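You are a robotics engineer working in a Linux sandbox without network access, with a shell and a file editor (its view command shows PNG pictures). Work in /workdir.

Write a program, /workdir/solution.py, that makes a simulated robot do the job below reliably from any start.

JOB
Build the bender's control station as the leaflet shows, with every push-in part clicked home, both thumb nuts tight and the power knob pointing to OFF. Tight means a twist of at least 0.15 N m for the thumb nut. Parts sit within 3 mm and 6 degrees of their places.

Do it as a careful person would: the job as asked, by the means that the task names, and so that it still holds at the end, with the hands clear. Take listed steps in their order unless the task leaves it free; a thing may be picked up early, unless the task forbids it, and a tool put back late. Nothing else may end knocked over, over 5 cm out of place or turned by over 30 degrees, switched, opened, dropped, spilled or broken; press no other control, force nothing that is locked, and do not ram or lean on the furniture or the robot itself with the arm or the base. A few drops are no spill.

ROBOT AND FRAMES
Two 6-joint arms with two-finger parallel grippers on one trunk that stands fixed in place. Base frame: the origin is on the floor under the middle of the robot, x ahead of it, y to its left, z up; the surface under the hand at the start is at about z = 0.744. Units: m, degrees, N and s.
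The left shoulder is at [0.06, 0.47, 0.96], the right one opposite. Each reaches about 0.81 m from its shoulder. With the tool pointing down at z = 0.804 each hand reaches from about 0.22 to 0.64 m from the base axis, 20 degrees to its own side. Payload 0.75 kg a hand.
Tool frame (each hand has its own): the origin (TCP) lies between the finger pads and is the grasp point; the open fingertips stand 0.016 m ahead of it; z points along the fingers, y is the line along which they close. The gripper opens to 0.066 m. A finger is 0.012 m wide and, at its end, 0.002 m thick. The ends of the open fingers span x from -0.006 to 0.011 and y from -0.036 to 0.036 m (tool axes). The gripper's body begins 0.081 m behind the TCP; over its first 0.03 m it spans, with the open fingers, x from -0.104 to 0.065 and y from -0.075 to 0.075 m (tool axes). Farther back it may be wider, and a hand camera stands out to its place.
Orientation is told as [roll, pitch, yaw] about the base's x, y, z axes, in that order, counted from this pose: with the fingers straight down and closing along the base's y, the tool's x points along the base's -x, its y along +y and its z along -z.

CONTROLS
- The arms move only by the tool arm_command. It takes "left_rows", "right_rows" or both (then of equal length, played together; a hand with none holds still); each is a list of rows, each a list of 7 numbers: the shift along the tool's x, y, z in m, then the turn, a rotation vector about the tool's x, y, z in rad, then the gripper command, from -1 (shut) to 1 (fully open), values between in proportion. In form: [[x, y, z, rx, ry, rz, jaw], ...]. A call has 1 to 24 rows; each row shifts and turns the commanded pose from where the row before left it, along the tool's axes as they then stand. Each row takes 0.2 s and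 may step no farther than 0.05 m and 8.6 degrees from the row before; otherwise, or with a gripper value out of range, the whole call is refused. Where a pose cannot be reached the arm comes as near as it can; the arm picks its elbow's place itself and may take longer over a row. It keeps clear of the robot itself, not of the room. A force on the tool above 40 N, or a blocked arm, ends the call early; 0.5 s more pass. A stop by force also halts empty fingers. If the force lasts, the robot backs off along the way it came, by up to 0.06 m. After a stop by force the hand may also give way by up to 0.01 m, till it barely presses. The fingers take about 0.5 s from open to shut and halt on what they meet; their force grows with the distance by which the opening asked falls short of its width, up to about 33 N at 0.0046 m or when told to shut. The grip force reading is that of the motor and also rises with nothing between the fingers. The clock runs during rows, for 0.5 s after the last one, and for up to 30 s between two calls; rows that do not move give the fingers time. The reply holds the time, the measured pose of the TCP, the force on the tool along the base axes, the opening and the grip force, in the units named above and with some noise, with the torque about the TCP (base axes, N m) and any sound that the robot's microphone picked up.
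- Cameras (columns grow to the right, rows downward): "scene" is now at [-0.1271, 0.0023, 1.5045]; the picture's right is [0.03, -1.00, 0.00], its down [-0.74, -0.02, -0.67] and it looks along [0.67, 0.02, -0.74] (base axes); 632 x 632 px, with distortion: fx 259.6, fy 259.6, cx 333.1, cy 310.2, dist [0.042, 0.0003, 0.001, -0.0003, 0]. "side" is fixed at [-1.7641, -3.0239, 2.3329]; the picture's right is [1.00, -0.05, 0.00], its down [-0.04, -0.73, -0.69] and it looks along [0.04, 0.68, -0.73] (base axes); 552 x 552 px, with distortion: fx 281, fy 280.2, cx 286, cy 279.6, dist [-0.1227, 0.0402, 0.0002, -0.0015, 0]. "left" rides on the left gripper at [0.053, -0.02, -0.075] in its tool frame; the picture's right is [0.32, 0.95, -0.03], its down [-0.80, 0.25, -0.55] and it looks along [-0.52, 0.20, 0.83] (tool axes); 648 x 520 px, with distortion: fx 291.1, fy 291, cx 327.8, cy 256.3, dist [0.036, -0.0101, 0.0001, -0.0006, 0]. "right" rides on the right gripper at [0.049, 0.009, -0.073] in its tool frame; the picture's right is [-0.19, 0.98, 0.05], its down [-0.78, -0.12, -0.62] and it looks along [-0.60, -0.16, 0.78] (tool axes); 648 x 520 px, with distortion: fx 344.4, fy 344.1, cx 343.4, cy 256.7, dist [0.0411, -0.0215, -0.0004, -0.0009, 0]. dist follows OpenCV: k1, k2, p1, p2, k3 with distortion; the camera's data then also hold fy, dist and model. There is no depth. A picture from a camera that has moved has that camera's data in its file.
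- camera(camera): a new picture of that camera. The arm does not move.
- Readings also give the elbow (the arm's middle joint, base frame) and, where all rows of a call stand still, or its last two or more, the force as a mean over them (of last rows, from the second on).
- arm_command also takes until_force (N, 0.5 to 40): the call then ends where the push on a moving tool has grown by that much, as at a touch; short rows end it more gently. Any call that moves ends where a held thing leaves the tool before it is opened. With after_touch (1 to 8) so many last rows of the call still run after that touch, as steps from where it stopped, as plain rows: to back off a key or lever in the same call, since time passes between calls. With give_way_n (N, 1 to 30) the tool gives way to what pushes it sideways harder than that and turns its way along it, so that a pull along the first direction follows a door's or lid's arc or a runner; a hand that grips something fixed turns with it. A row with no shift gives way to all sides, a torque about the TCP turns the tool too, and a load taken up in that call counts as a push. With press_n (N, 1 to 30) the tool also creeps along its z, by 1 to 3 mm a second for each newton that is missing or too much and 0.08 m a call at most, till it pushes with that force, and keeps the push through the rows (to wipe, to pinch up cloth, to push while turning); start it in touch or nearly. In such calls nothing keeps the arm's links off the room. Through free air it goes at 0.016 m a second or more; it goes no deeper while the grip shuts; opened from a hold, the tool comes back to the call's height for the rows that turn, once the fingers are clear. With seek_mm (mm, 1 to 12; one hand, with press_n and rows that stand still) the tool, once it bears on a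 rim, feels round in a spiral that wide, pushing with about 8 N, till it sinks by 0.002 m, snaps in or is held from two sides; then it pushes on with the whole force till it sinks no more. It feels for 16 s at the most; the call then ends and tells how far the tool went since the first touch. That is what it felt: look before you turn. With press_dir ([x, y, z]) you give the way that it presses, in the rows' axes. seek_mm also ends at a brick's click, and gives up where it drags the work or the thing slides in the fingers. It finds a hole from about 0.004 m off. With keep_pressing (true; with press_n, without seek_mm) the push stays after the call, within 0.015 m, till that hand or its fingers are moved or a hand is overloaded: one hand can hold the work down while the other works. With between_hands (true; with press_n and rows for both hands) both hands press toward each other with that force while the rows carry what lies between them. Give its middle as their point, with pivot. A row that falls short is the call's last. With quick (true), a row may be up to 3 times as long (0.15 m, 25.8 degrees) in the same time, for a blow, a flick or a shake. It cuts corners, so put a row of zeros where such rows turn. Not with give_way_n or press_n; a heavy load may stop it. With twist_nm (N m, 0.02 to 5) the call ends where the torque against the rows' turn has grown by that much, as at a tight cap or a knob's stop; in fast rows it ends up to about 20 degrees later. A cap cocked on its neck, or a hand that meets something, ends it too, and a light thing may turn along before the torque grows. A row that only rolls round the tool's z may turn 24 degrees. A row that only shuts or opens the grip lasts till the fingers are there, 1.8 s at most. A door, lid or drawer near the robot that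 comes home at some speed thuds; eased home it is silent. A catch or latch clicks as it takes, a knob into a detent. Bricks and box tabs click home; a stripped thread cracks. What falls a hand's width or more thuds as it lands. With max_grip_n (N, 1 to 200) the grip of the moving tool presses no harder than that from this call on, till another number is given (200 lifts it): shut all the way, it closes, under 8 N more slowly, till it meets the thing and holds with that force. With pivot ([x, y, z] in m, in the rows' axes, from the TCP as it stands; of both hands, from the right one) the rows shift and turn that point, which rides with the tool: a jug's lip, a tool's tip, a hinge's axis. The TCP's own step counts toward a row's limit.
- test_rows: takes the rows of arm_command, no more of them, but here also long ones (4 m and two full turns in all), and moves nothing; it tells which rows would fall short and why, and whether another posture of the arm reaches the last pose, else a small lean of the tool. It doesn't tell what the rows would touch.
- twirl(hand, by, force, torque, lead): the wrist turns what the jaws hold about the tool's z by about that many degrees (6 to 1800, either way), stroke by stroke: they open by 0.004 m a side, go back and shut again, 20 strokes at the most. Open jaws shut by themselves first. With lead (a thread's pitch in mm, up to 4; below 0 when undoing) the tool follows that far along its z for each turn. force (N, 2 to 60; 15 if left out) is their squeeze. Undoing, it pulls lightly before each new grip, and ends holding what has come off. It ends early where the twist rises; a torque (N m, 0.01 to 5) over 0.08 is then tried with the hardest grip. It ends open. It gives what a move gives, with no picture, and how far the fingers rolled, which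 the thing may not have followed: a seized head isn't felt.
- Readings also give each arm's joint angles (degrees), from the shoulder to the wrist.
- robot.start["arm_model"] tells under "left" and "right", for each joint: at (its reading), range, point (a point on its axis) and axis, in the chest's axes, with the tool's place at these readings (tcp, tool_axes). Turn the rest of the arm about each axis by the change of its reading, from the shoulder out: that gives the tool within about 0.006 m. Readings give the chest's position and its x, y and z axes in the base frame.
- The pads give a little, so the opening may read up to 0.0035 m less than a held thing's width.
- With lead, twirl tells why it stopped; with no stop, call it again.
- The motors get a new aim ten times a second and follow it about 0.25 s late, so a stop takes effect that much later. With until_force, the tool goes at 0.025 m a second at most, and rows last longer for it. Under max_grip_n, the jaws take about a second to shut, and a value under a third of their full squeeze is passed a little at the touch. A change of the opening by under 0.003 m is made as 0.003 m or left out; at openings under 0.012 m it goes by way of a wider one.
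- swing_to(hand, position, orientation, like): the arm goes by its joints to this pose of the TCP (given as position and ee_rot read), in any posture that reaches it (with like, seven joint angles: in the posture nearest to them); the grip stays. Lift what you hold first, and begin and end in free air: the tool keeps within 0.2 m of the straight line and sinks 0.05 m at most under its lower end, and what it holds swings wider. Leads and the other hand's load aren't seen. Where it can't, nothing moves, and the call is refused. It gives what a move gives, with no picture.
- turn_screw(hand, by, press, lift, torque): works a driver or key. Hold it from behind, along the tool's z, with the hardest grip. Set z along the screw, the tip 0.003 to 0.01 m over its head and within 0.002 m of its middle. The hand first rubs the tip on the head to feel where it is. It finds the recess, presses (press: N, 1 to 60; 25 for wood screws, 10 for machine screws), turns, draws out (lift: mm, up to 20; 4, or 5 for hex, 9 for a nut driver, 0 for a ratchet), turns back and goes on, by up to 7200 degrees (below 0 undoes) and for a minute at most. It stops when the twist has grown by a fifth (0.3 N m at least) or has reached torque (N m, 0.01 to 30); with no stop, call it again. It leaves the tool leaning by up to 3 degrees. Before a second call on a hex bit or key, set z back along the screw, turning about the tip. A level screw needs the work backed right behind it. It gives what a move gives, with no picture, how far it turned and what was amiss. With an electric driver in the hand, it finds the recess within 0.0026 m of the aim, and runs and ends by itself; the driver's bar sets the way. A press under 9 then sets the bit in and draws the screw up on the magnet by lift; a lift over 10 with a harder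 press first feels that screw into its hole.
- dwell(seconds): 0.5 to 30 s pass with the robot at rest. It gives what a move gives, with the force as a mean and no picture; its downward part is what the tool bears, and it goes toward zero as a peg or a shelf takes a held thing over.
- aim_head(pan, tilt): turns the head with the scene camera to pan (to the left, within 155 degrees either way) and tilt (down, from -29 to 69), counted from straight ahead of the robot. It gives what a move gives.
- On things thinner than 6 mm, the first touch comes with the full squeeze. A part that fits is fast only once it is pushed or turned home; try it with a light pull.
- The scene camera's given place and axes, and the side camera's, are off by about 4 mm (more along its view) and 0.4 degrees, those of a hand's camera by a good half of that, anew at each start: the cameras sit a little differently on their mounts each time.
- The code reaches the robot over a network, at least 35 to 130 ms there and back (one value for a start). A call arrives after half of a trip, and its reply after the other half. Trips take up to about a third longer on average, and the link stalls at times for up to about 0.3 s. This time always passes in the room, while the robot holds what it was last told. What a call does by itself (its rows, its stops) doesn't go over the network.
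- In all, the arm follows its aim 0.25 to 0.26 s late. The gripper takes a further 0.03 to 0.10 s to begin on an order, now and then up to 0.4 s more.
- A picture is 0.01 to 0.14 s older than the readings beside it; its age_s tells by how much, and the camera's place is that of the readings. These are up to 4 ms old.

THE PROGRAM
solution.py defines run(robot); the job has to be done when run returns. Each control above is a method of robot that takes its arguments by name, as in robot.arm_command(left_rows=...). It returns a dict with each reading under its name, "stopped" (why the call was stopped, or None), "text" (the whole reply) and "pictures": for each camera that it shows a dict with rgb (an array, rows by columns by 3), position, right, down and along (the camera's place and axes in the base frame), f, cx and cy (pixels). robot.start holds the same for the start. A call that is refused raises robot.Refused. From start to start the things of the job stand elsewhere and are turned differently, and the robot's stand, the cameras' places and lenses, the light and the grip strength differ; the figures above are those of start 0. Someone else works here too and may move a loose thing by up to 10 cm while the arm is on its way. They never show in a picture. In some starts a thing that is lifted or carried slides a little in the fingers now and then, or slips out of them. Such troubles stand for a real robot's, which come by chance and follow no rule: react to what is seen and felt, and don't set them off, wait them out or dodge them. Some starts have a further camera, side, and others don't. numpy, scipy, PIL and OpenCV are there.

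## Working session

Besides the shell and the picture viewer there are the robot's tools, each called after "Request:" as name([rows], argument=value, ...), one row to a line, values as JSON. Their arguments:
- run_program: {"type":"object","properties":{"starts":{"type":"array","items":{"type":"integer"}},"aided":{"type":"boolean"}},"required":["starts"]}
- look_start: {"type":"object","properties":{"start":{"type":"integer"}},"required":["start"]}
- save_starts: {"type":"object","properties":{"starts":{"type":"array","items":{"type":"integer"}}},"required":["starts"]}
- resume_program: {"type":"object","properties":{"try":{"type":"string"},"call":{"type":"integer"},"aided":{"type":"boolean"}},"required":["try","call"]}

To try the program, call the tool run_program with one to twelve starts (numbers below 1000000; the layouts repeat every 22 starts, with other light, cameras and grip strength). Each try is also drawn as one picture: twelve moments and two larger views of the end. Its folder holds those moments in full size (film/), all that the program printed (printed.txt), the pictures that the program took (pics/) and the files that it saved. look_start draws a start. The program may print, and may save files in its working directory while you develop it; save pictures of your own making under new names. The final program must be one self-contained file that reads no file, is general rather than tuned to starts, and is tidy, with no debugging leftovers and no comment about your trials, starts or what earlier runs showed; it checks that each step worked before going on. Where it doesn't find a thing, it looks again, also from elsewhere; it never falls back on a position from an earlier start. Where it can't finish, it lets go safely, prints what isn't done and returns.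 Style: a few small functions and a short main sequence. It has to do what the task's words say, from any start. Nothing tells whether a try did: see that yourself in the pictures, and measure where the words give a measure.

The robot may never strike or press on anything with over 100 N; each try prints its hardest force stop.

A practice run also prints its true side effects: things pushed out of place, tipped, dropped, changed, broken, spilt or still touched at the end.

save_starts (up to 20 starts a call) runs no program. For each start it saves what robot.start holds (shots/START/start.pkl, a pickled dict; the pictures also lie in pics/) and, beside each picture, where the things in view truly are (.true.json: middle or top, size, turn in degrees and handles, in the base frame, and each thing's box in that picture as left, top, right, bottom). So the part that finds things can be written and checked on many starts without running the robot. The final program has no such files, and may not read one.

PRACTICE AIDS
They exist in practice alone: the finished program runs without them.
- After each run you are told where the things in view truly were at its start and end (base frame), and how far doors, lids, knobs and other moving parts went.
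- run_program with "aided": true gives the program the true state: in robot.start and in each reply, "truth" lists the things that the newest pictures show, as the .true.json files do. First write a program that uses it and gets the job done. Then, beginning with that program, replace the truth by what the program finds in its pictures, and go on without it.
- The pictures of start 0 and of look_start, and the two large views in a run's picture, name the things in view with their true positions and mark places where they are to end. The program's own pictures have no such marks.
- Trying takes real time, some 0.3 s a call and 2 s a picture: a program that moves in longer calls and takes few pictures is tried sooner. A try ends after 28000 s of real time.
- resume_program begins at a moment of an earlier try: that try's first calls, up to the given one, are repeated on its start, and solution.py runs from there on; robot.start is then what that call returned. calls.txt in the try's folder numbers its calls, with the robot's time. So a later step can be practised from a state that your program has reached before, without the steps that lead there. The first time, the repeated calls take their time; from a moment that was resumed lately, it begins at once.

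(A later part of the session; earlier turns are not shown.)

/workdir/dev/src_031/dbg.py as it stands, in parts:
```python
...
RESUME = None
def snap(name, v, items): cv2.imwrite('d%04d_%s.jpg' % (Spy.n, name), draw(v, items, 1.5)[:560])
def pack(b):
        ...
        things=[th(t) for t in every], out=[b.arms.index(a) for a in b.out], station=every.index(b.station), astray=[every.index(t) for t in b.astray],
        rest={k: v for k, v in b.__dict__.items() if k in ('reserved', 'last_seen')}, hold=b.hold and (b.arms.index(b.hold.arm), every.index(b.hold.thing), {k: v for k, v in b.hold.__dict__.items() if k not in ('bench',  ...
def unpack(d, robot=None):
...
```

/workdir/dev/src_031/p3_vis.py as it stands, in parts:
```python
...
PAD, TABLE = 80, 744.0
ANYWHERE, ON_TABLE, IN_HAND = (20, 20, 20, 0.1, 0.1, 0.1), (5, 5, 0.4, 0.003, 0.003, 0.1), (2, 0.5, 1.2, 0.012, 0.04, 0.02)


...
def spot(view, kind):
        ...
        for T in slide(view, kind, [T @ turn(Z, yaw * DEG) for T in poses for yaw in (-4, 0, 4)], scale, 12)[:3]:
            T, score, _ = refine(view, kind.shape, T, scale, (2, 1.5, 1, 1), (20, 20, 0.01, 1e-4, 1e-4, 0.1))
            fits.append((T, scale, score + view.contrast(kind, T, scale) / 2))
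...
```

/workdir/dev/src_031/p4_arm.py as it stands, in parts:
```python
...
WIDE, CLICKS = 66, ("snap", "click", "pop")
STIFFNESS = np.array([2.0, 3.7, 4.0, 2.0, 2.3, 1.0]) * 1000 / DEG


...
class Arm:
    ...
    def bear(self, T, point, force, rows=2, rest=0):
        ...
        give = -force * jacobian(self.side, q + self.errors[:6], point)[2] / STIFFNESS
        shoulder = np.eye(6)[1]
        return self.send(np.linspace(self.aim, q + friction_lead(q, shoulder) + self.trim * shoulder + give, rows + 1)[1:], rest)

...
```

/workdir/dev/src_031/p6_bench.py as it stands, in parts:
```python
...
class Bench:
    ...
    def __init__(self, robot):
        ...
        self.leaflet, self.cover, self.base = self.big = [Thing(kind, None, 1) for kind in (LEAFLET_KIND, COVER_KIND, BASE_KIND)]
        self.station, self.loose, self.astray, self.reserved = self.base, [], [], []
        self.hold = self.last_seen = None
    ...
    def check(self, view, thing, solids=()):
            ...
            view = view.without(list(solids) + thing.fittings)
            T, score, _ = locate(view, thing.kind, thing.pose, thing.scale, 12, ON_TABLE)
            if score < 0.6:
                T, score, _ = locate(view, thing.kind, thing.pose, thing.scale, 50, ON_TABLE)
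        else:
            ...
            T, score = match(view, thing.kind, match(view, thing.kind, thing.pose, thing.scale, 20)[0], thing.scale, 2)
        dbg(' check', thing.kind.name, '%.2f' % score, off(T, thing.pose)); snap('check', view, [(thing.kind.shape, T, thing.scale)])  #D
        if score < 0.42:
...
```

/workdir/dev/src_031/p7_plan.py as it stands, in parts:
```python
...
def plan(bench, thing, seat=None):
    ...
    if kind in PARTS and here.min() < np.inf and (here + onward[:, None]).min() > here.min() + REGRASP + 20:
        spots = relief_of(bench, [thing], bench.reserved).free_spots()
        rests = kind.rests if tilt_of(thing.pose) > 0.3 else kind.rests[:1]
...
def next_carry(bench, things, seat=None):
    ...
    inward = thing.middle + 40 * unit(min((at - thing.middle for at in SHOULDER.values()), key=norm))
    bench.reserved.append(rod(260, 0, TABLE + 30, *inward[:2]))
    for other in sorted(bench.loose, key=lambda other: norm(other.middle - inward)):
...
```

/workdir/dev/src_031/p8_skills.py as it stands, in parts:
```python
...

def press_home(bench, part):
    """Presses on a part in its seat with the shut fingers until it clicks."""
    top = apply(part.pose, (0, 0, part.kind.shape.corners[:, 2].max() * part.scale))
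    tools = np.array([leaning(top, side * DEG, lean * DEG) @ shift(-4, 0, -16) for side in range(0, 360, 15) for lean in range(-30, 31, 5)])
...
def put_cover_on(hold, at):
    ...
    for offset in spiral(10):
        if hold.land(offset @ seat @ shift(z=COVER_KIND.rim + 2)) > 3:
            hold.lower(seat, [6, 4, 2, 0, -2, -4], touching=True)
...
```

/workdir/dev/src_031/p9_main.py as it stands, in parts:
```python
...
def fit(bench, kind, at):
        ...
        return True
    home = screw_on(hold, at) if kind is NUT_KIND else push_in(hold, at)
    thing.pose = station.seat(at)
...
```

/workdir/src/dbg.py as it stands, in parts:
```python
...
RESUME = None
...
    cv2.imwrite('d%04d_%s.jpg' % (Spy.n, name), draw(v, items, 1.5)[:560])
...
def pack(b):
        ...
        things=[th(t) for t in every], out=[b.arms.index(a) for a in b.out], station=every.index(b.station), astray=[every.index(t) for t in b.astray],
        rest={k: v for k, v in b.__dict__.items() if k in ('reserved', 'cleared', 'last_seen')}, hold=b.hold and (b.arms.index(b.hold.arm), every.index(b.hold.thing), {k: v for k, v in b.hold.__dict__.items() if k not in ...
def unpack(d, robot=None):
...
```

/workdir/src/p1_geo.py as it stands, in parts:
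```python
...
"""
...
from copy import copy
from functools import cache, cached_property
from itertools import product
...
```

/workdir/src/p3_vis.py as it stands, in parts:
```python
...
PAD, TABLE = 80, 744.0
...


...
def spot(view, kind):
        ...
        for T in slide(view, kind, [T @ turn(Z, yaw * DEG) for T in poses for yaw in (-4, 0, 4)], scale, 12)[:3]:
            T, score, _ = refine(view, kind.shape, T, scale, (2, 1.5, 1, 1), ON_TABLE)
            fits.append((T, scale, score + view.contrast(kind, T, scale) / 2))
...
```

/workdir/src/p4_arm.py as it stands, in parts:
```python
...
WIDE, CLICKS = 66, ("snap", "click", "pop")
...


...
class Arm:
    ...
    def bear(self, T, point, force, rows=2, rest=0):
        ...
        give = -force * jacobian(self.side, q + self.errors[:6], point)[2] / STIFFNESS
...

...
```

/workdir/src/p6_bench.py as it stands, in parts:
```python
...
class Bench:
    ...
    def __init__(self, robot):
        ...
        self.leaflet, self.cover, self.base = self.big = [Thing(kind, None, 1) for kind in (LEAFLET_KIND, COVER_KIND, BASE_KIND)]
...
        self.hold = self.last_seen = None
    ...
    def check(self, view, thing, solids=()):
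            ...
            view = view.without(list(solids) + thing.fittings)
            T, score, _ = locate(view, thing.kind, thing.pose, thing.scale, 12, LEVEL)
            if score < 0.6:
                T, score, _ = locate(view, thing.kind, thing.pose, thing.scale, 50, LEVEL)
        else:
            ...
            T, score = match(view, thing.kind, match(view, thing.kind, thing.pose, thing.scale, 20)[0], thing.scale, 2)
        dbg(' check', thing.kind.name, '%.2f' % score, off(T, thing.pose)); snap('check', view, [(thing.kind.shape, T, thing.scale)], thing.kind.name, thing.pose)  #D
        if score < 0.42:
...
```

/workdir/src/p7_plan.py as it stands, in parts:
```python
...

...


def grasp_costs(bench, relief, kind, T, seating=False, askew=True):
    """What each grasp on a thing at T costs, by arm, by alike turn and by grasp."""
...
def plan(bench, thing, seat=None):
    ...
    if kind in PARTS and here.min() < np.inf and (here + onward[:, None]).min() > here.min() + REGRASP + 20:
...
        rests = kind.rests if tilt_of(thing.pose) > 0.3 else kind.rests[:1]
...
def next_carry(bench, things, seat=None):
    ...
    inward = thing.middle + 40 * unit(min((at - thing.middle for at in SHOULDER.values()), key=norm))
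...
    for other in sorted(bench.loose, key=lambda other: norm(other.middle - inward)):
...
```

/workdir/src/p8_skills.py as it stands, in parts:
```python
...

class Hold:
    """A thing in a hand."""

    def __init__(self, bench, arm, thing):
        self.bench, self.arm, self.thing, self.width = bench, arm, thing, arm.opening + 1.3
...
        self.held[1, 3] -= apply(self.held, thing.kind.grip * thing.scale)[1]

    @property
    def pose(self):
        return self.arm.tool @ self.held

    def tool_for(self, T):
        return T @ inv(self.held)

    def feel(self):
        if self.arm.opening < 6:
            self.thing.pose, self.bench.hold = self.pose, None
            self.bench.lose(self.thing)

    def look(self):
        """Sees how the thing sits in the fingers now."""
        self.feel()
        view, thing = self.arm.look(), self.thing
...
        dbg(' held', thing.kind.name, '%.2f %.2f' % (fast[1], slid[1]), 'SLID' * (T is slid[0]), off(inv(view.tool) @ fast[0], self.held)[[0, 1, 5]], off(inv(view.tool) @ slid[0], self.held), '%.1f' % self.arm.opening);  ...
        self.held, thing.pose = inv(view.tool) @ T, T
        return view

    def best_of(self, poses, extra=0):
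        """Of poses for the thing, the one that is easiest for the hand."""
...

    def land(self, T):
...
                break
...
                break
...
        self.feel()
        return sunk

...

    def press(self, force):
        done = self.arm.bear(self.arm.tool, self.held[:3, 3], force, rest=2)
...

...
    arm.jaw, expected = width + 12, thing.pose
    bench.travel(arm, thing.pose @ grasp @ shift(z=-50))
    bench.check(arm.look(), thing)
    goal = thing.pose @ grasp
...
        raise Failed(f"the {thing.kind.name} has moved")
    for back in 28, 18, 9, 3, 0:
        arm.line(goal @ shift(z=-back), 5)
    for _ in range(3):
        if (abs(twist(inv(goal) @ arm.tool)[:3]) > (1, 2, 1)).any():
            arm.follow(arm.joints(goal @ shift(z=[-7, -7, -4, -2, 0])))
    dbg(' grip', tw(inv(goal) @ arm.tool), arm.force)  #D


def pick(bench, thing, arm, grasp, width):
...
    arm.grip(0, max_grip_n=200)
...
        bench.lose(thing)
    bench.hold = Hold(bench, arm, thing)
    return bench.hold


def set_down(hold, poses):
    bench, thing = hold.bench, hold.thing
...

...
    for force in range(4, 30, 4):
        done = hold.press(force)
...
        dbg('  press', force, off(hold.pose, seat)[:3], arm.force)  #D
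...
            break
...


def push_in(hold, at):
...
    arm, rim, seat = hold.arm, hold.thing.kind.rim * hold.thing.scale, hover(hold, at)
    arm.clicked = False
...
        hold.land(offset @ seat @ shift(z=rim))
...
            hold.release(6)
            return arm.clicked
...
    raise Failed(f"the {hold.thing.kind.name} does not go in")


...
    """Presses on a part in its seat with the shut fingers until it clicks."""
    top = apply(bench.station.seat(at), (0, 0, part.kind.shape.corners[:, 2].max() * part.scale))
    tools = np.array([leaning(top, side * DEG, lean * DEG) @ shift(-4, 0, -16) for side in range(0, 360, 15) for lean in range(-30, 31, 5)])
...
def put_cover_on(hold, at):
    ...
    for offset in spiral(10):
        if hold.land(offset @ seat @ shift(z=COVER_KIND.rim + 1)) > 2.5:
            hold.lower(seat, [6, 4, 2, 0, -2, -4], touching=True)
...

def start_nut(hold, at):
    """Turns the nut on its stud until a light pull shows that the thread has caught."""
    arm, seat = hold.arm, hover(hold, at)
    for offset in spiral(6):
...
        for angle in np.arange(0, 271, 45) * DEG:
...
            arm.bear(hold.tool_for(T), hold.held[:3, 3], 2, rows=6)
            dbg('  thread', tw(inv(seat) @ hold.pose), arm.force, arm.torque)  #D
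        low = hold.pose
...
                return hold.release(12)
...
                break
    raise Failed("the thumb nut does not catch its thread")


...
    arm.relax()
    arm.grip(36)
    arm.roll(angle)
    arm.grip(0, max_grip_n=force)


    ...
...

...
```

```bash
cd /workdir/src && cp -r /workdir/src /workdir/dev/src_031 && python3 - <<'EOF'
import re
def sub(path, old, new):
    s = open(path).read()
    assert s.count(old) == 1, (path, old[:60], s.count(old))
    open(path, 'w').write(s.replace(old, new))
def between(path, a, b, new):
    s = open(path).read()
    i = s.index(a); j = s.index(b, i) if b else len(s)
    open(path, 'w').write(s[:i] + new + s[j:])

sub('p3_vis.py', "ANYWHERE, ON_TABLE, IN_HAND = (20, 20, 20, 0.1, 0.1, 0.1), (5, 5, 0.4, 0.003, 0.003, 0.1), (2, 0.5, 1.2, 0.012, 0.04, 0.02)\n",
"""# How far a fit may stray from its guess, along and about the three axes.
ANYWHERE, LEVEL, ON_TABLE = (20, 20, 20, 0.1, 0.1, 0.1), (5, 5, 0.4, 0.003, 0.003, 0.1), (10, 10, 0.01, 1e-4, 1e-4, 0.1)
HELD_FAST, SLID = (0.7, 0.4, 0.03, 1e-3, 1e-3, 0.015), (2, 0.4, 1.5, 0.01, 0.04, 0.015)
""")
sub('p3_vis.py', "(20, 20, 0.01, 1e-4, 1e-4, 0.1))", "ON_TABLE)")
sub('p6_bench.py', "thing.scale, 12, ON_TABLE)", "thing.scale, 12, LEVEL)")
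sub('p6_bench.py', "thing.scale, 50, ON_TABLE)", "thing.scale, 50, LEVEL)")

between('p8_skills.py', "class Hold:", "    def best_of", '''class Hold:
    """A thing in a hand."""

    def __init__(self, bench, arm, thing):
        self.bench, self.arm, self.thing, self.width = bench, arm, thing, arm.opening + 1.3
        self.origin, self.held = thing.pose, inv(arm.tool) @ thing.pose
        self.held[1, 3] -= apply(self.held, thing.kind.grip * thing.scale)[1]

    @property
    def pose(self):
        return self.arm.tool @ self.held

    def tool_for(self, T):
        return T @ inv(self.held)

    def feel(self):
        if self.arm.opening < 6:
            self.thing.pose, self.bench.hold = self.pose, None
            self.bench.lose(self.thing)

    def look(self):
        """Sees how the thing sits in the fingers now."""
        self.feel()
        view, thing = self.arm.look(), self.thing
        guess = view.tool @ self.held
        fast = refine(view, thing.kind.shape, guess, thing.scale, (3, 2, 1.5, 1, 1), HELD_FAST, view.tool)
        slid = max((refine(view, thing.kind.shape, shift(z=-drop) @ guess, thing.scale, (5, 4, 3, 3, 2, 2, 1.5, 1, 1), SLID, view.tool)
                    for drop in (0, 3, 6, 9)), key=lambda fit: fit[1])
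        T = (slid if slid[1] > fast[1] + 0.15 else fast)[0]
        dbg(' held', thing.kind.name, '%.2f %.2f' % (fast[1], slid[1]), 'SLID' * (T is slid[0]), off(inv(view.tool) @ fast[0], self.held)[[0, 1, 5]], off(inv(view.tool) @ slid[0], self.held), '%.1f' % self.arm.opening); snap('held', view, [(thing.kind.shape, T, thing.scale)], thing.kind.name, guess)  #D
        self.held, thing.pose = inv(view.tool) @ T, T
        return view

''')
between('p8_skills.py', "    def land(self, T):", "    def press(self", '''    def land(self, T):
        """Comes down on T until the thing touches or has sunk in. The shoulder sticks most, so it alone moves at the end."""
        arm = self.arm
        above, q = arm.joints(self.tool_for(shift(z=[12, 0]) @ T))
        arc = jacobian(arm.side, q + arm.errors[:6], self.held[:3, 3])[:3] @ LIFTER
        for _ in range(6):
            arm.follow([above, *np.linspace(above, q + 4 * LIFTER / arc[2], 6)])
            miss = (self.pose - T)[:3, 3]
            if norm(miss - arc * miss[2] / arc[2]) < 0.6:
                break
        free = min(arm.force[2], 3)
        for heights in [2.5, 1, -0.5, -2, -3.5], [-5, -6.5], [-8, -9.5]:
            arm.follow(q + np.outer(heights, LIFTER) / arc[2], touching=True)
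            sunk = (T - self.pose)[2, 3]
            if sunk > 2.5 or arm.force[2] > free + 3.5:
                break
        e = (self.pose - T)[:3, 3]; dbg('  land', _, (miss - arc * miss[2] / arc[2])[:2], '%.1f' % miss[2], '->', (e - arc * e[2] / arc[2])[:2], 'sunk %.1f' % sunk, heights[-1], free, arm.force)  #D
        self.feel()
        return sunk

    def sink(self, depth):
        """Notes that a touch has shown the thing to hang lower, which the camera can hardly tell along its line of sight."""
        sight = apply(self.pose, self.thing.kind.grip * self.thing.scale) - (self.arm.tool @ self.arm.mount)[:3, 3]
        self.held = inv(self.arm.tool) @ pose(at=-sight * np.clip(depth, -4, 4) / sight[2]) @ self.pose

''')
between('p8_skills.py', "def pick(bench", "def set_down", '''def reach_for(bench, thing, arm, grasp, width):
    """Sets the open fingers round the thing, after a close look at it."""
    arm.jaw, expected = width + 12, thing.pose
    bench.travel(arm, thing.pose @ grasp @ shift(z=-50))
    bench.check(arm.look(), thing)
    goal = thing.pose @ grasp
    if norm((goal - expected @ grasp)[:3, 3]) > 6:
        raise Failed(f"the {thing.kind.name} has moved")
    for back in 28, 18, 9, 3, 0:
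        arm.line(goal @ shift(z=-back), 5)
    for _ in range(3):
        if (abs(twist(inv(goal) @ arm.tool)[:3]) > (1, 2, 1)).any():
            arm.follow(arm.joints(goal @ shift(z=[-7, -7, -4, -2, 0])))
    dbg(' grip', tw(inv(goal) @ arm.tool), arm.force)  #D


def pick(bench, thing, arm, grasp, width):
    reach_for(bench, thing, arm, grasp, width)
    arm.grip(0, max_grip_n=200)
    dbg(' gripped %.1f of %.1f' % (arm.opening, width), tw(inv(thing.pose @ grasp) @ arm.tool), 'N', arm.robot.last[arm.side + '_gripper_force'])  #D
    if not 0.6 * width - 2 < arm.opening < width + 3:
        bench.lose(thing)
    bench.hold = Hold(bench, arm, thing)
    return bench.hold


''')
between('p8_skills.py', "def push_in(hold", "def press_home", '''def bear_down(hold, seat, rim):
    """Presses ever harder until the part clicks; tells whether it has gone into its seat rather than standing on the rim."""
    arm, heights = hold.arm, []
    for force in range(4, 30, 4):
        done = hold.press(force)
        heights.append((hold.pose - seat)[2, 3])
        dbg('  press', force, off(hold.pose, seat)[:3], arm.force)  #D
        stuck = len(heights) > 2 and heights[-1] > max(rim / 2 + 0.5, heights[-3] - 0.6)
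        if arm.clicked or stuck or not done or arm.force[2] > 31:
            break
    return arm.clicked or (heights[-1] < rim - 2 and not stuck)


def push_in(hold, at):
    """Feels the part into its seat and presses it; tells whether it clicked."""
    arm, rim, seat = hold.arm, hold.thing.kind.rim * hold.thing.scale, hover(hold, at)
    arm.clicked = False
    for offset in spiral(12):
        hold.land(offset @ seat @ shift(z=rim))
        if bear_down(hold, seat, rim):
            hold.release(6)
            return arm.clicked
        hold.sink((hold.pose - seat)[2, 3] + 0.5 - rim)
    raise Failed(f"the {hold.thing.kind.name} does not go in")


''')
sub('p8_skills.py', "COVER_KIND.rim + 2)) > 3:", "COVER_KIND.rim + 1)) > 2.5:")
between('p8_skills.py', "def start_nut(hold", None, '''def start_nut(hold, at):
    """Turns the nut on its stud until a light pull shows that the thread has caught."""
    arm, seat = hold.arm, hover(hold, at)
    for offset in spiral(6):
        hold.lower(seat, [30, 33, 36])
        free = arm.force[2]
        hold.land(offset @ seat @ shift(z=NUT_KIND.rim))
        for angle in np.arange(0, 271, 45) * DEG:
            T = flat(*hold.pose[:3, 3], yaw_of(seat) - angle)
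            arm.bear(hold.tool_for(T), hold.held[:3, 3], 2, rows=6)
            dbg('  thread', tw(inv(seat) @ hold.pose), arm.force, arm.torque)  #D
        low = hold.pose
        for height in range(3, 12, 2):
            rise = hold.lower(low, [height - 1, height], touching=True)[2]
            dbg('  pull', height, '%.1f' % rise, free, arm.force)  #D
            if arm.force[2] < free - 3.5:
                return hold.release(12)
            if rise > 6:
                break
    raise Failed("the thumb nut does not catch its thread")


def grip_nut(arm, angle, force):
    """Takes a new grip with the wrist rolled back. The hand stays where the nut has drawn it, which centres it."""
    arm.relax()
    arm.grip(36)
    arm.roll(angle)
    arm.grip(0, max_grip_n=force)


def turn_nut(arm, angle, **options):
    done = arm.opening > 18 and arm.roll(angle, 15 * DEG, **options)
    if arm.opening < 18:
        raise Failed("the fingers have missed the thumb nut")
    return done


def wrench(arm, idle):
    """Turns on in small steps; tells whether the nut stood firm against well over the twist asked for."""
    grip_nut(arm, -60 * DEG, 200)
    twists = [0]
    for angle in np.arange(-58, -20, 2) * DEG:
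        turn_nut(arm, angle)
        twists.append(arm.torque - idle)
        dbg('  wrench %.1f' % (arm.q[5] / DEG), arm.torque, arm.force, '%.1f' % arm.opening)  #D
        if min(twists[-2:]) > 0.31 or min(twists[-6:]) > 0.21:
            return True
    return False


def tighten(bench, at):
    """Runs the nut down its stud stroke by stroke; tells whether it is tight."""
    station, idle = bench.station, [0.03]
    top = apply(station.seat(at), (0, 0, 22))
    arm = max(bench.arms, key=lambda arm: slack(arm.joints(leaning(top, arm.bearing(top), 0))))
    reach_for(bench, station, arm, inv(station.pose) @ leaning(top, arm.bearing(top), 0, -135 * DEG), 26)
    for _ in range(14):
        grip_nut(arm, -135 * DEG, 12)
        p = tw(inv(station.seat(at)) @ arm.tool @ DOWN)[:3]; w = arm.opening  #D
        free = turn_nut(arm, 135 * DEG, twist_nm=0.12)
        dbg('  stroke', p, tw(inv(station.seat(at)) @ arm.tool @ DOWN)[:3], '%.0f' % (arm.q[5] / DEG), arm.torque, arm.force, '%.1f %.1f' % (w, arm.opening))  #D
        if free and arm.torque < 0.1:
            idle.append(arm.torque)
        elif wrench(arm, np.median(idle)):
            return True
        if abs(arm.tool[2, 3] - top[2]) > 4.5:
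            break
    return False
''')
sub('p4_arm.py', '''        shoulder = np.eye(6)[1]
        return self.send(np.linspace(self.aim, q + friction_lead(q, shoulder) + self.trim * shoulder + give, rows + 1)[1:], rest)''',
'''        return self.send(np.linspace(self.aim, q + friction_lead(q, LIFTER) + self.trim * LIFTER + give, rows + 1)[1:], rest)''')
sub('p4_arm.py', "STIFFNESS = np.array([2.0, 3.7, 4.0, 2.0, 2.3, 1.0]) * 1000 / DEG\n", "STIFFNESS, LIFTER = np.array([2.0, 3.7, 4.0, 2.0, 2.3, 1.0]) * 1000 / DEG, np.eye(6)[1]\n")

# reserved room: one list for the station, one for parts that must be freed
sub('p6_bench.py', "self.station, self.loose, self.astray, self.reserved = self.base, [], [], []", "self.station, self.loose, self.astray, self.reserved, self.cleared = self.base, [], [], [], []")
sub('p7_plan.py', "spots = relief_of(bench, [thing], bench.reserved).free_spots()", "spots = spots_for(bench, thing)")
sub('p7_plan.py', "    bench.reserved.append(rod(260, 0, TABLE + 30, *inward[:2]))", "    bench.cleared = [rod(260, 0, TABLE + 30, *inward[:2])]")
sub('p7_plan.py', "def grasp_costs(", '''def spots_for(bench, thing):
    return relief_of(bench, [thing], bench.reserved + bench.cleared).free_spots()


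def grasp_costs(''')
between('p9_main.py', "def recover(bench):", "def insist", '''def let_go(bench):
    """Sets down what is held and lifts the hands clear."""
    if hold := bench.hold:
        thing = hold.thing
        spots = spots_for(bench, thing) if thing in bench.loose else []
        bench.rise(hold.arm)
        hold.look()
        set_down(hold, [hold.origin] + [thing.kind.lying(np.eye(4), yaw * DEG, at, thing.scale) for at in spots for yaw in range(0, 360, 30)])
    for arm in bench.out:
        if arm.jaw == 0:
            arm.relax()
            arm.grip(arm.opening + 10)
        bench.rise(arm)


def recover(bench):
    """Frees the hands and finds the things that have moved or been lost."""
    let_go(bench)
    while bench.astray:
        bench.find_again(bench.astray[0])
        bench.astray.pop(0)
    bench.find_parts()


''')
sub('p9_main.py', "            recover(bench)\n            bench.find_parts()\n", "            recover(bench)\n")
between('p9_main.py', "    home = screw_on", None, '''    if kind is NUT_KIND:
        start_nut(hold, at)
    elif not push_in(hold, at) and not press_home(bench, thing, at):
        print(f"The {kind.name} was not heard to click home.")
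    thing.pose = inv(station.pose) @ station.seat(at)
    bench.loose.remove(thing)
    station.fitted.append(thing)
    return True


def run(robot):
    robot = Spy(robot)  #D
    steps = [(kind, at) for kind in INNER + [COVER_KIND, NUT_KIND] + OUTER for at in kind.seats]
    bench = Bench(robot)  #T
    bench = restore(robot, RESUME, steps) if RESUME else Bench(robot)  #D
    try:
        bench.survey()  #T
        RESUME or bench.survey()  #D
        while steps:
            kind, at = steps[0]
            insist(bench, fit, kind, at)
            if kind is NUT_KIND:
                insist(bench, tighten, at)
            steps.pop(0)
        print("The control station is built.")
    except (Failed, robot.Refused) as trouble:
        print(f"Stopped, as {trouble}. Not done:", ", ".join(kind.name for kind, _ in steps))
    with suppress(Failed, robot.Refused):
        let_go(bench)
        final_look(bench)  #D
        bench.park()
''')
sub('p8_skills.py', '''def press_home(bench, part):
    """Presses on a part in its seat with the shut fingers until it clicks."""
    top = apply(part.pose, (0''', '''def press_home(bench, part, at):
    """Presses on a part in its seat with the shut fingers until it clicks."""
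    top = apply(bench.station.seat(at), (0''')
sub('p1_geo.py', "from copy import copy\n", "from contextlib import suppress\nfrom copy import copy\n")
sub('dbg.py', "def snap(name, v, items): cv2.imwrite('d%04d_%s.jpg' % (Spy.n, name), draw(v, items, 1.5)[:560])",
'''def snap(name, v, items, kind=None, guess=None):
    cv2.imwrite('d%04d_%s.jpg' % (Spy.n, name), draw(v, items, 1.5)[:560])
    d = slim(v); d['rgb'] = cv2.imencode('.png', d['rgb'])[1]; d['clear'] = cv2.imencode('.png', d['clear'])[1]
    pickle.dump((d, kind, guess, items[0][1], items[0][2]), open('e%04d_%s.pkl' % (Spy.n, name), 'wb'))
def unsnap(path):
    d, *rest = pickle.load(open(path, 'rb')); d['rgb'] = cv2.imdecode(d['rgb'], -1); d['clear'] = cv2.imdecode(d['clear'], -1); return fat(d), *rest
def final_look(b):
    ims = [v.rgb[:340, ::, ::-1] for a in b.arms if (v := b.look_at(a, b.station.middle + (0, 0, 30), 200, 20, -20 * HANDED[a.side] * 2))]
    if ims: cv2.imwrite('end.jpg', np.hstack(ims))
    dbg('END cpu %.0f' % time.process_time())''')
sub('dbg.py', "('reserved', 'last_seen')", "('reserved', 'cleared', 'last_seen')")
sub('p6_bench.py', "snap('check', view, [(thing.kind.shape, T, thing.scale)])", "snap('check', view, [(thing.kind.shape, T, thing.scale)], thing.kind.name, thing.pose)")
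EOF
cat > mk.sh <<'EOF'
#!/bin/bash
# ./mk.sh            -> tidy program;  ./mk.sh dbg.py [x.py] -> with logging.  Lines ending #D: debug only; #T: tidy only
cd /workdir/src
if [ $# = 0 ]; then cat p?_*.py | grep -v '#D$' | sed 's/  #T$//' > ../solution.py; else cat p?_*.py "$@" | grep -v '#T$' > ../solution.py; fi
python3 -m py_compile ../solution.py
EOF
cat > /workdir/dev/ed.py <<'EOF'
import os
os.chdir('/workdir/src')
def sub(path, old, new):
    s = open(path).read()
    assert s.count(old) == 1, (path, old[:60], s.count(old))
    open(path, 'w').write(s.replace(old, new))
def between(path, a, b, new):
    s = open(path).read()
    assert s.count(a) == 1, (path, a, s.count(a))
    i = s.index(a); j = s.index(b, i + 1) if b else len(s)
    open(path, 'w').write(s[:i] + new + s[j:])
EOF
./mk.sh dbg.py; python3 -m pyflakes ../solution.py 2>/dev/null | head; df -h /workdir | tail -1; du -sh /workdir/runs/031_start44
```

```text
/dev/vda        252G  3.8G   78G   5% /
160M	/workdir/runs/031_start44
```

Request:
run_program(starts=[67,68,69,70,71,72,73,74])

```text
start 67: the simulator could not run this start; take another

start 68: the program did not end by itself; ended at 417 s after 169 calls; force stops 0; side effects: none; picture: runs/032_start68/film.png
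truly, at the start (base frame, m): control station base middle [0.515, -0.081, 0.784], turned -113.0 degrees; control station cover middle [0.707, 0.172, 0.783], turned -99.0 degrees; plug-in relay middle [0.436, -0.454, 0.768], turned -175.0 degrees; plug-in relay middle [0.427, -0.327, 0.768], turned -9.0 degrees; fuse carrier middle [0.361, -0.117, 0.762], turned 59.0 degrees; fuse carrier middle [0.534, -0.37, 0.762], turned -94.0 degrees; fuse carrier middle [0.459, -0.387, 0.762], turned -94.0 degrees; green contact block middle [0.37, -0.289, 0.765], turned 71.0 degrees; green contact block middle [0.64, -0.305, 0.765], turned -41.0 degrees; red contact block middle [0.46, -0.271, 0.765], turned -105.0 degrees; green button cap middle [0.353, -0.422, 0.757], turned -118.0 degrees; black button cap middle [0.434, -0.495, 0.757], turned -113.0 degrees; stop button cap middle [0.571, -0.323, 0.762], turned -55.0 degrees; power knob middle [0.538, -0.432, 0.761], turned -75.0 degrees; pilot bulb middle [0.529, 0.138, 0.756], turned -88.0 degrees; lamp lens middle [0.467, 0.276, 0.758], turned -89.0 degrees
truly, at the end (base frame, m): control station base middle [0.515, -0.081, 0.784], turned -113.0 degrees; control station cover middle [0.707, 0.172, 0.783], turned -99.0 degrees; plug-in relay middle [0.436, -0.454, 0.768], turned -175.0 degrees; plug-in relay middle [0.427, -0.327, 0.768], turned -9.0 degrees; fuse carrier middle [0.361, -0.117, 0.762], turned 59.0 degrees; fuse carrier middle [0.534, -0.37, 0.762], turned -94.0 degrees; fuse carrier middle [0.459, -0.387, 0.762], turned -94.0 degrees; green contact block middle [0.37, -0.289, 0.765], turned 71.0 degrees; green contact block middle [0.64, -0.305, 0.765], turned -41.0 degrees; red contact block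 middle [0.46, -0.271, 0.765], turned -105.0 degrees; green button cap middle [0.353, -0.422, 0.757], turned -118.0 degrees; black button cap middle [0.434, -0.495, 0.757], turned -113.0 degrees; stop button cap middle [0.571, -0.323, 0.762], turned -55.0 degrees; power knob middle [0.538, -0.432, 0.761], turned -75.0 degrees; lamp lens middle [0.467, 0.276, 0.758], turned -89.0 degrees; thumb nut middle [0.425, 0.079, 0.754], turned -121.0 degrees

start 69: the simulator could not run this start; take another

start 70: the program did not end by itself; ended at 313 s after 140 calls; force stops 0; side effects: none; picture: runs/032_start70/film.png
truly, at the start (base frame, m): control station base middle [0.472, 0.18, 0.785], turned -69.0 degrees; control station cover middle [0.583, 0.371, 0.784], turned -83.0 degrees; plug-in relay middle [0.673, 0.154, 0.769], turned -97.0 degrees; plug-in relay middle [0.636, 0.01, 0.769], turned -80.0 degrees; fuse carrier middle [0.539, -0.038, 0.763], turned -98.0 degrees; fuse carrier middle [0.382, 0.313, 0.763], turned 66.0 degrees; fuse carrier middle [0.45, 0.516, 0.763], turned 146.0 degrees; green contact block middle [0.389, -0.106, 0.766], turned -57.0 degrees; green contact block middle [0.477, -0.099, 0.766], turned -72.0 degrees; red contact block middle [0.391, -0.012, 0.766], turned -95.0 degrees; green button cap middle [0.493, -0.138, 0.758], turned -30.0 degrees; black button cap middle [0.714, -0.189, 0.758], turned -85.0 degrees; stop button cap middle [0.459, -0.215, 0.763], turned -98.0 degrees; power knob middle [0.593, -0.115, 0.762], turned -56.0 degrees; pilot bulb middle [0.667, -0.067, 0.758], turned -64.0 degrees; lamp lens middle [0.624, -0.066, 0.759], turned -89.0 degrees
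truly, at the end (base frame, m): control station base middle [0.472, 0.18, 0.785], turned -69.0 degrees; control station cover middle [0.583, 0.371, 0.784], turned -83.0 degrees; plug-in relay middle [0.673, 0.154, 0.769], turned -97.0 degrees; plug-in relay middle [0.636, 0.01, 0.769], turned -80.0 degrees; fuse carrier middle [0.539, -0.038, 0.763], turned -98.0 degrees; fuse carrier middle [0.382, 0.313, 0.763], turned 66.0 degrees; fuse carrier middle [0.45, 0.516, 0.763], turned 146.0 degrees; green contact block middle [0.389, -0.106, 0.766], turned -57.0 degrees; green contact block middle [0.477, -0.099, 0.766], turned -72.0 degrees; red contact block middle [0.391, -0.012, 0.766], turned -95.0 degrees; green button cap middle [0.493, -0.138, 0.758], turned -30.0 degrees; black button cap middle [0.714, -0.189, 0.758], turned -85.0 degrees; stop button cap middle [0.459, -0.215, 0.763], turned -98.0 degrees; power knob middle [0.593, -0.115, 0.762], turned -56.0 degrees; lamp lens middle [0.624, -0.066, 0.759], turned -89.0 degrees; thumb nut middle [0.332, 0.307, 0.755], turned -72.0 degrees

start 71: the program did not end by itself; ended at 506 s after 194 calls; force stops 0; side effects: none; picture: runs/032_start71/film.png
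truly, at the start (base frame, m): control station base middle [0.574, -0.019, 0.769], turned -105.0 degrees; control station cover middle [0.629, 0.256, 0.768], turned -104.0 degrees; plug-in relay middle [0.595, -0.188, 0.754], turned -102.0 degrees; plug-in relay middle [0.395, -0.238, 0.754], turned 6.0 degrees; fuse carrier middle [0.443, -0.258, 0.749], turned -52.0 degrees; fuse carrier middle [0.356, -0.073, 0.749], turned 71.0 degrees; fuse carrier middle [0.419, 0.326, 0.749], turned -115.0 degrees; green contact block middle [0.529, -0.243, 0.752], turned 70.0 degrees; green contact block middle [0.697, -0.296, 0.752], turned -113.0 degrees; red contact block middle [0.584, -0.29, 0.752], turned -170.0 degrees; green button cap middle [0.389, -0.369, 0.744], turned -110.0 degrees; black button cap middle [0.54, -0.332, 0.744], turned -124.0 degrees; stop button cap middle [0.64, -0.352, 0.749], turned -138.0 degrees; power knob middle [0.484, -0.305, 0.748], turned -89.0 degrees; pilot bulb middle [0.411, 0.378, 0.744], turned -124.0 degrees; lamp lens middle [0.521, -0.173, 0.745], turned -115.0 degrees
truly, at the end (base frame, m): control station base middle [0.574, -0.019, 0.769], turned -105.0 degrees; control station cover middle [0.629, 0.256, 0.768], turned -104.0 degrees; plug-in relay middle [0.595, -0.188, 0.754], turned -102.0 degrees; plug-in relay middle [0.395, -0.238, 0.754], turned 6.0 degrees; fuse carrier middle [0.443, -0.258, 0.749], turned -52.0 degrees; fuse carrier middle [0.356, -0.073, 0.749], turned 71.0 degrees; fuse carrier middle [0.419, 0.326, 0.749], turned -115.0 degrees; green contact block middle [0.529, -0.243, 0.752], turned 70.0 degrees; green contact block middle [0.697, -0.296, 0.752], turned -113.0 degrees; red contact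 block middle [0.584, -0.29, 0.752], turned -170.0 degrees; green button cap middle [0.389, -0.369, 0.744], turned -110.0 degrees; black button cap middle [0.54, -0.332, 0.744], turned -124.0 degrees; stop button cap middle [0.64, -0.352, 0.749], turned -138.0 degrees; power knob middle [0.484, -0.305, 0.748], turned -89.0 degrees; pilot bulb middle [0.411, 0.378, 0.744], turned -124.0 degrees; lamp lens middle [0.521, -0.173, 0.745], turned -115.0 degrees

start 72: the simulator could not run this start; take another

start 73: the program did not end by itself; ended at 518 s after 174 calls; force stops 0; side effects: none; picture: runs/032_start73/film.png
truly, at the start (base frame, m): control station base middle [0.473, -0.016, 0.77], turned -52.0 degrees; control station cover middle [0.613, 0.245, 0.768], turned -80.0 degrees; plug-in relay middle [0.284, -0.174, 0.755], turned -158.0 degrees; plug-in relay middle [0.346, -0.202, 0.755], turned -41.0 degrees; fuse carrier middle [0.317, -0.342, 0.75], turned -19.0 degrees; fuse carrier middle [0.432, -0.344, 0.75], turned -28.0 degrees; fuse carrier middle [0.564, -0.32, 0.75], turned -72.0 degrees; green contact block middle [0.597, -0.215, 0.752], turned -1.0 degrees; green contact block middle [0.545, -0.436, 0.752], turned 73.0 degrees; red contact block middle [0.54, -0.27, 0.752], turned -129.0 degrees; green button cap middle [0.396, -0.431, 0.745], turned -140.0 degrees; black button cap middle [0.485, -0.266, 0.745], turned -126.0 degrees; stop button cap middle [0.473, -0.202, 0.75], turned -123.0 degrees; power knob middle [0.664, -0.264, 0.749], turned -106.0 degrees; pilot bulb middle [0.485, 0.286, 0.744], turned -116.0 degrees; lamp lens middle [0.473, 0.328, 0.746], turned -131.0 degrees
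truly, at the end (base frame, m): control station base middle [0.473, -0.016, 0.77], turned -52.0 degrees; control station cover middle [0.617, 0.179, 0.768], turned -80.0 degrees; plug-in relay middle [0.284, -0.174, 0.755], turned -158.0 degrees; plug-in relay middle [0.346, -0.202, 0.755], turned -41.0 degrees; fuse carrier middle [0.317, -0.342, 0.75], turned -19.0 degrees; fuse carrier middle [0.432, -0.344, 0.75], turned -28.0 degrees; fuse carrier middle [0.564, -0.32, 0.75], turned -72.0 degrees; green contact block middle [0.597, -0.215, 0.752], turned -1.0 degrees; green contact block middle [0.545, -0.436, 0.752], turned 73.0 degrees; red contact block middle [0.54, -0.27, 0.752], turned -129.0 degrees; green button cap middle [0.396, -0.431, 0.745], turned -140.0 degrees; black button cap middle [0.485, -0.266, 0.745], turned -126.0 degrees; stop button cap middle [0.473, -0.202, 0.75], turned -123.0 degrees; power knob middle [0.664, -0.264, 0.749], turned -106.0 degrees; lamp lens middle [0.473, 0.328, 0.746], turned -131.0 degrees; thumb nut middle [0.35, 0.135, 0.742], turned -100.0 degrees

start 74: the simulator could not run this start; take another
```

```bash
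cd /workdir/runs; for d in 032_*; do echo "== $d $(tail -1 $d/calls.txt)"; tail -3 $d/printed.txt | cut -c1-200; grep -h "TROUBLE\|SLID\|>>" $d/dbg.txt | grep -v "heard: snap\|torque grew" | cut -c1-150 | head -12; done
```

```text
== 032_start67 
== 032_start68 169 417.3 s camera
== 032_start69 
== 032_start70 140 313.2 s camera
== 032_start71 194 506.2 s camera
== 032_start72 
== 032_start73 174 518.0 s camera
== 032_start74 tail: cannot open '032_start67/calls.txt' for reading: No such file or directory
tail: cannot open '032_start69/calls.txt' for reading: No such file or directory
tail: cannot open '032_start72/calls.txt' for reading: No such file or directory
tail: cannot open '032_start74/calls.txt' for reading: No such file or directory
```

```bash
cd /workdir/runs; free -m; cat /sys/fs/cgroup/memory.max /sys/fs/cgroup/memory.events 2>/dev/null; dmesg 2>/dev/null | tail -8 | cut -c1-220; for d in 032_*; do echo "== $d: $(ls $d | tr '\n' ' ' | cut -c1-200)"; tail -2 $d/dbg.txt 2>/dev/null | cut -c1-200; done; ps aux --sort=-rss | head -5 | cut -c1-200; ls -la --time-style=full-iso 032_start68 032_start70 032_start71 032_start73 | grep "dbg\|calls\|solution"
```

```text
               total        used        free      shared  buff/cache   available
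Mem:            3984         336        3706          13         130        3647
Swap:              0           0           0
== 032_start67: c45.pkl dbg.txt pics printed.txt search190.pkl solution.py 
[45] ===== fit relay (-60, 31, 10) cpu 27
[190] search 68 views ['relay', 'fuse carrier', 'green contact block']
== 032_start68: c50.pkl calls.txt dbg.txt film film.png pics printed.txt solution.py 
[50]  measure cover right (220, 5, -70, -20) score 0.71 [ 0.09  0.16 -0.19  0.06 -0.16  0.06] scale 1.075 table 746.3
[50] ===== fit relay (-60, 31, 10) cpu 27
== 032_start69: c44.pkl dbg.txt pics printed.txt search201.pkl solution.py 
[44] ===== fit relay (-60, 31, 10) cpu 26
[201] search 75 views ['relay', 'fuse carrier', 'green contact block']
== 032_start70: c46.pkl calls.txt dbg.txt film film.png pics printed.txt solution.py 
[46]  measure cover left (220, 5, -70, -20) score 0.84 [-0.18 -0.55 -0.18  0.06 -0.14  0.  ] scale 1.034 table 746.8
[46] ===== fit relay (-60, 31, 10) cpu 26
== 032_start71: c43.pkl calls.txt dbg.txt film film.png pics printed.txt solution.py 
[43]  measure cover left (220, 5, -70, -20) score 0.83 [-0.12  0.06  0.39  0.14 -0.18  0.  ] scale 0.970 table 733.4
[43] ===== fit relay (-60, 31, 10) cpu 25
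== 032_start72: c51.pkl dbg.txt pics printed.txt solution.py 
[51]  measure cover right (220, 5, -70, -20) score 0.78 [-0.04 -0.04 -0.03  0.07 -0.17  0.05] scale 0.963 table 750.8
[51] ===== fit relay (-60, 31, 10) cpu 27
== 032_start73: c51.pkl calls.txt dbg.txt film film.png pics printed.txt search174.pkl solution.py 
[51] ===== fit relay (-60, 31, 10) cpu 28
[174] search 57 views ['relay', 'fuse carrier', 'green contact block']
== 032_start74: c49.pkl dbg.txt pics printed.txt solution.py 
[49]  measure cover right (230, 0, 0, 0) score 0.73 [ 0.61  0.6  -0.78  0.11 -0.12  0.  ] scale 0.978 table 735.5
[49] ===== fit relay (-60, 31, 10) cpu 26
USER       PID %CPU %MEM    VSZ   RSS TTY      STAT START   TIME COMMAND
root         1  0.3  0.3  66144 14000 ?        S<Ll 12:08   0:43 /process_api --firecracker-init --addr 0.0.0.0:2024 --max-ws-buffer-size 32768 --block-local-connections --log-vsock-port 5002 --contro
agent    19174  0.0  0.1   7112  4236 ?        R    15:16   0:00 ps aux --sort=-rss
agent      450  0.0  0.0   6252  3688 ?        Ss   12:08   0:00 bash /dev/fd/3
-rw-r--r--  1 agent agent    3514 1970-01-01 00:00:00.000000000 +0000 calls.txt
-rw-r--r--  1 agent agent    2668 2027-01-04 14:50:01.723327496 +0000 dbg.txt
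-rw-r--r--  1 agent agent   78885 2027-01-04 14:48:04.703824653 +0000 solution.py
-rw-r--r--  1 agent agent    2875 1970-01-01 00:00:00.000000000 +0000 calls.txt
-rw-r--r--  1 agent agent    2436 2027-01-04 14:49:53.496482512 +0000 dbg.txt
-rw-r--r--  1 agent agent   78885 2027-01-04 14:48:04.356005742 +0000 solution.py
-rw-r--r--  1 agent agent   4050 1970-01-01 00:00:00.000000000 +0000 calls.txt
-rw-r--r--  1 agent agent   2442 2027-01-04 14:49:54.063819981 +0000 dbg.txt
-rw-r--r--  1 agent agent  78885 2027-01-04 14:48:05.439824622 +0000 solution.py
-rw-r--r--  1 agent agent     3625 1970-01-01 00:00:00.000000000 +0000 calls.txt
-rw-r--r--  1 agent agent     2745 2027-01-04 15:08:42.235771785 +0000 dbg.txt
-rw-r--r--  1 agent agent    78885 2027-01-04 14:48:31.895489839 +0000 solution.py
```

```bash
cd /workdir/dev; cat t4.py; cat > t6.py <<'EOF'
from env import *
import resource
d,V=pickle.load(open('/workdir/runs/032_start73/search174.pkl','rb')); b=unpack(d); V=[fat(v) for v in V]
t=time.time(); b.recognise(V); print(len(V),'views',len(b.loose),'parts','%.0f s'%(time.time()-t),'peak MB',resource.getrusage(0).ru_maxrss//1024)
for p in b.loose: print(p.kind.name,p.middle.round(),sum(b.faces(v,p.middle)[0] for v in V),[sum(b.faces(v,p.middle)[0] for v in V[:n]) for n in (15,25,35)])
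print([ (v.side[0],)+tuple(v.cast(v.centre-(0,60),b.cal.table)[0][:2].round(-1).astype(int).tolist()) for v in V])
EOF
OMP_NUM_THREADS=1 python3 t6.py; rm -f dbg.txt
```

```text
exec(open('/workdir/dev/env.py').read())
for k in PARTS: print(k.name,[int(round(tilt_of(r)/DEG)) for r in k.rests],end='; ')
def hidden(b,view,at,things):
    return any(t.kind.shape.hides(apply(inv(t.pose),view.camera[:3,3])/t.scale,apply(inv(t.pose),[at])/t.scale)[0] for t in things)
def faces(b,view,at):
    return norm(at-view.camera[:3,3])<380 and view.shows(view.project(at+np.r_[np.eye(3),-np.eye(3)]*6)).all() and not hidden(b,view,at,(b.base,b.cover,b.leaflet))
def recognise(b,views):
    sc,table=b.cal.scale,b.cal.table; found=[]; nb=0
    for view in views:
        for hue in sorted({k.hue for k in PARTS}):
            for at in blobs(view,hue,table+15):
                if not faces(b,view,at) or hidden(b,view,view.cast(view.project(at),table)[0],[b.base,b.cover,b.leaflet]+[t for s,t in found if s>.66]): continue
                nb+=1
                for kind in [k for k in PARTS if k.hue==hue]:
                    for rest in kind.rests:
                        yaws=np.arange(0,360/(kind.turns if abs(rest[2,2])>.99 else 1),15)*DEG
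                        for T in slide(view,kind,[kind.lying(rest,yaw,view.cast(view.project(at),table+kind.shape.middle[2])[0]*[1,1,0]+[0,0,table],sc) for yaw in yaws],sc,14)[:1]:
                            T,s,_=match(view,kind,T,sc,2); t=Thing(kind,T,sc)
                            if s>.45:
                                ss=[match(v,kind,T,sc,5)[1] for v in views if faces(b,v,t.middle)]; t.ss=ss
                                found.append(((sum(ss)+.4)/(len(ss)+1),t))
    return sorted(found,key=lambda f:-f[0]),nb
for r in sys.argv[1:]:
    b,V,_=load('029_start'+r); TT=true_things(b,V); t0=time.time()
    F,nb=recognise(b,[v for v in V if v.tag=='sweep']); print('\n',r,nb,len(F),'%.0fs'%(time.time()-t0)); acc=[]
    for s,t in F:
        if all(norm((t.middle-u.middle)[:2])>22 for u in acc):
            acc.append(t); near=min(TT,key=lambda u:norm(u.middle-t.middle)); d=norm(near.middle-t.middle)
            alt=[(s2,u) for s2,u in F if norm((u.middle-t.middle)[:2])<22 and (u.kind is not t.kind or abs(tilt_of(u.pose)-tilt_of(t.pose))>.3)][:1]
            print(f'{t.kind.name:20s} {s:.2f} n{len(t.ss)} tilt {tilt_of(t.pose)/DEG:.0f}', f'ok {d:.1f}' if d<12 and near.kind is t.kind else f'?? {t.middle.round()}', [f'{s2:.2f} {u.kind.name} {tilt_of(u.pose)/DEG:.0f}' for s2,u in alt])
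    print('missed',[(u.kind.name,u.middle.round()) for u in TT if all(norm(u.middle-t.middle)>12 for t in acc)])
57 views 16 parts 44 s peak MB 1771
lamp lens [474. 328. 747.] 6 [np.int64(0), np.int64(3), np.int64(4)]
thumb nut [352. 135. 743.] 5 [np.int64(0), np.int64(3), np.int64(3)]
thumb nut [529. 206. 743.] 4 [np.int64(0), np.int64(1), np.int64(4)]
green button cap [ 398. -430.  746.] 8 [np.int64(4), np.int64(4), np.int64(4)]
stop button cap [ 475. -202.  750.] 4 [np.int64(4), np.int64(4), np.int64(4)]
relay [ 349. -202.  756.] 7 [np.int64(4), np.int64(4), np.int64(4)]
fuse carrier [ 567. -318.  750.] 4 [np.int64(3), np.int64(3), np.int64(3)]
relay [ 288. -174.  756.] 4 [np.int64(3), np.int64(3), np.int64(3)]
pilot bulb [487. 287. 745.] 3 [np.int64(0), np.int64(2), np.int64(3)]
fuse carrier [ 320. -342.  750.] 3 [np.int64(2), np.int64(2), np.int64(2)]
red contact block [ 543. -269.  753.] 5 [np.int64(4), np.int64(4), np.int64(4)]
fuse carrier [ 434. -344.  750.] 4 [np.int64(2), np.int64(2), np.int64(2)]
black button cap [ 487. -266.  746.] 5 [np.int64(4), np.int64(4), np.int64(4)]
green contact block [ 600. -214.  753.] 3 [np.int64(2), np.int64(2), np.int64(2)]
green contact block [ 548. -434.  753.] 2 [np.int64(1), np.int64(1), np.int64(1)]
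power knob [ 668. -261.  749.] 6 [np.int64(2), np.int64(3), np.int64(3)]
[('r', 260, -560), ('r', 260, -380), ('r', 250, -160), ('r', 320, -250), ('r', 300, -150), ('r', 400, -480), ('r', 450, -120), ('r', 490, -200), ('r', 540, -430), ('r', 590, -220), ('r', 620, -60), ('r', 670, -570), ('r', 680, -370), ('r', 790, 20), ('r', 790, -260), ('r', 790, -120), ('r', 780, -140), ('l', 230, 80), ('l', 240, 220), ('l', 240, 400), ('l', 340, 440), ('l', 420, 170), ('l', 480, 310), ('l', 470, 490), ('l', 610, 400), ('l', 710, 220), ('l', 700, 490), ('l', 700, 220), ('l', 570, 80), ('l', 700, 300), ('l', 250, 440), ('l', 520, 220), ('l', 740, 120), ('l', 660, 530), ('l', 760, 140), ('r', 760, -540), ('r', 680, -270), ('r', 760, -530), ('r', 410, -90), ('r', 460, -360), ('r', 390, -10), ('r', 580, -480), ('r', 800, -80), ('r', 360, -330), ('r', 240, -110), ('r', 790, -220), ('l', 710, 270), ('l', 330, 260), ('l', 750, 120), ('l', 300, 550), ('r', 340, -580), ('r', 790, -80), ('r', 260, -470), ('l', 470, 540), ('l', 240, 350), ('l', 700, 270), ('r', 790, -260)]
```

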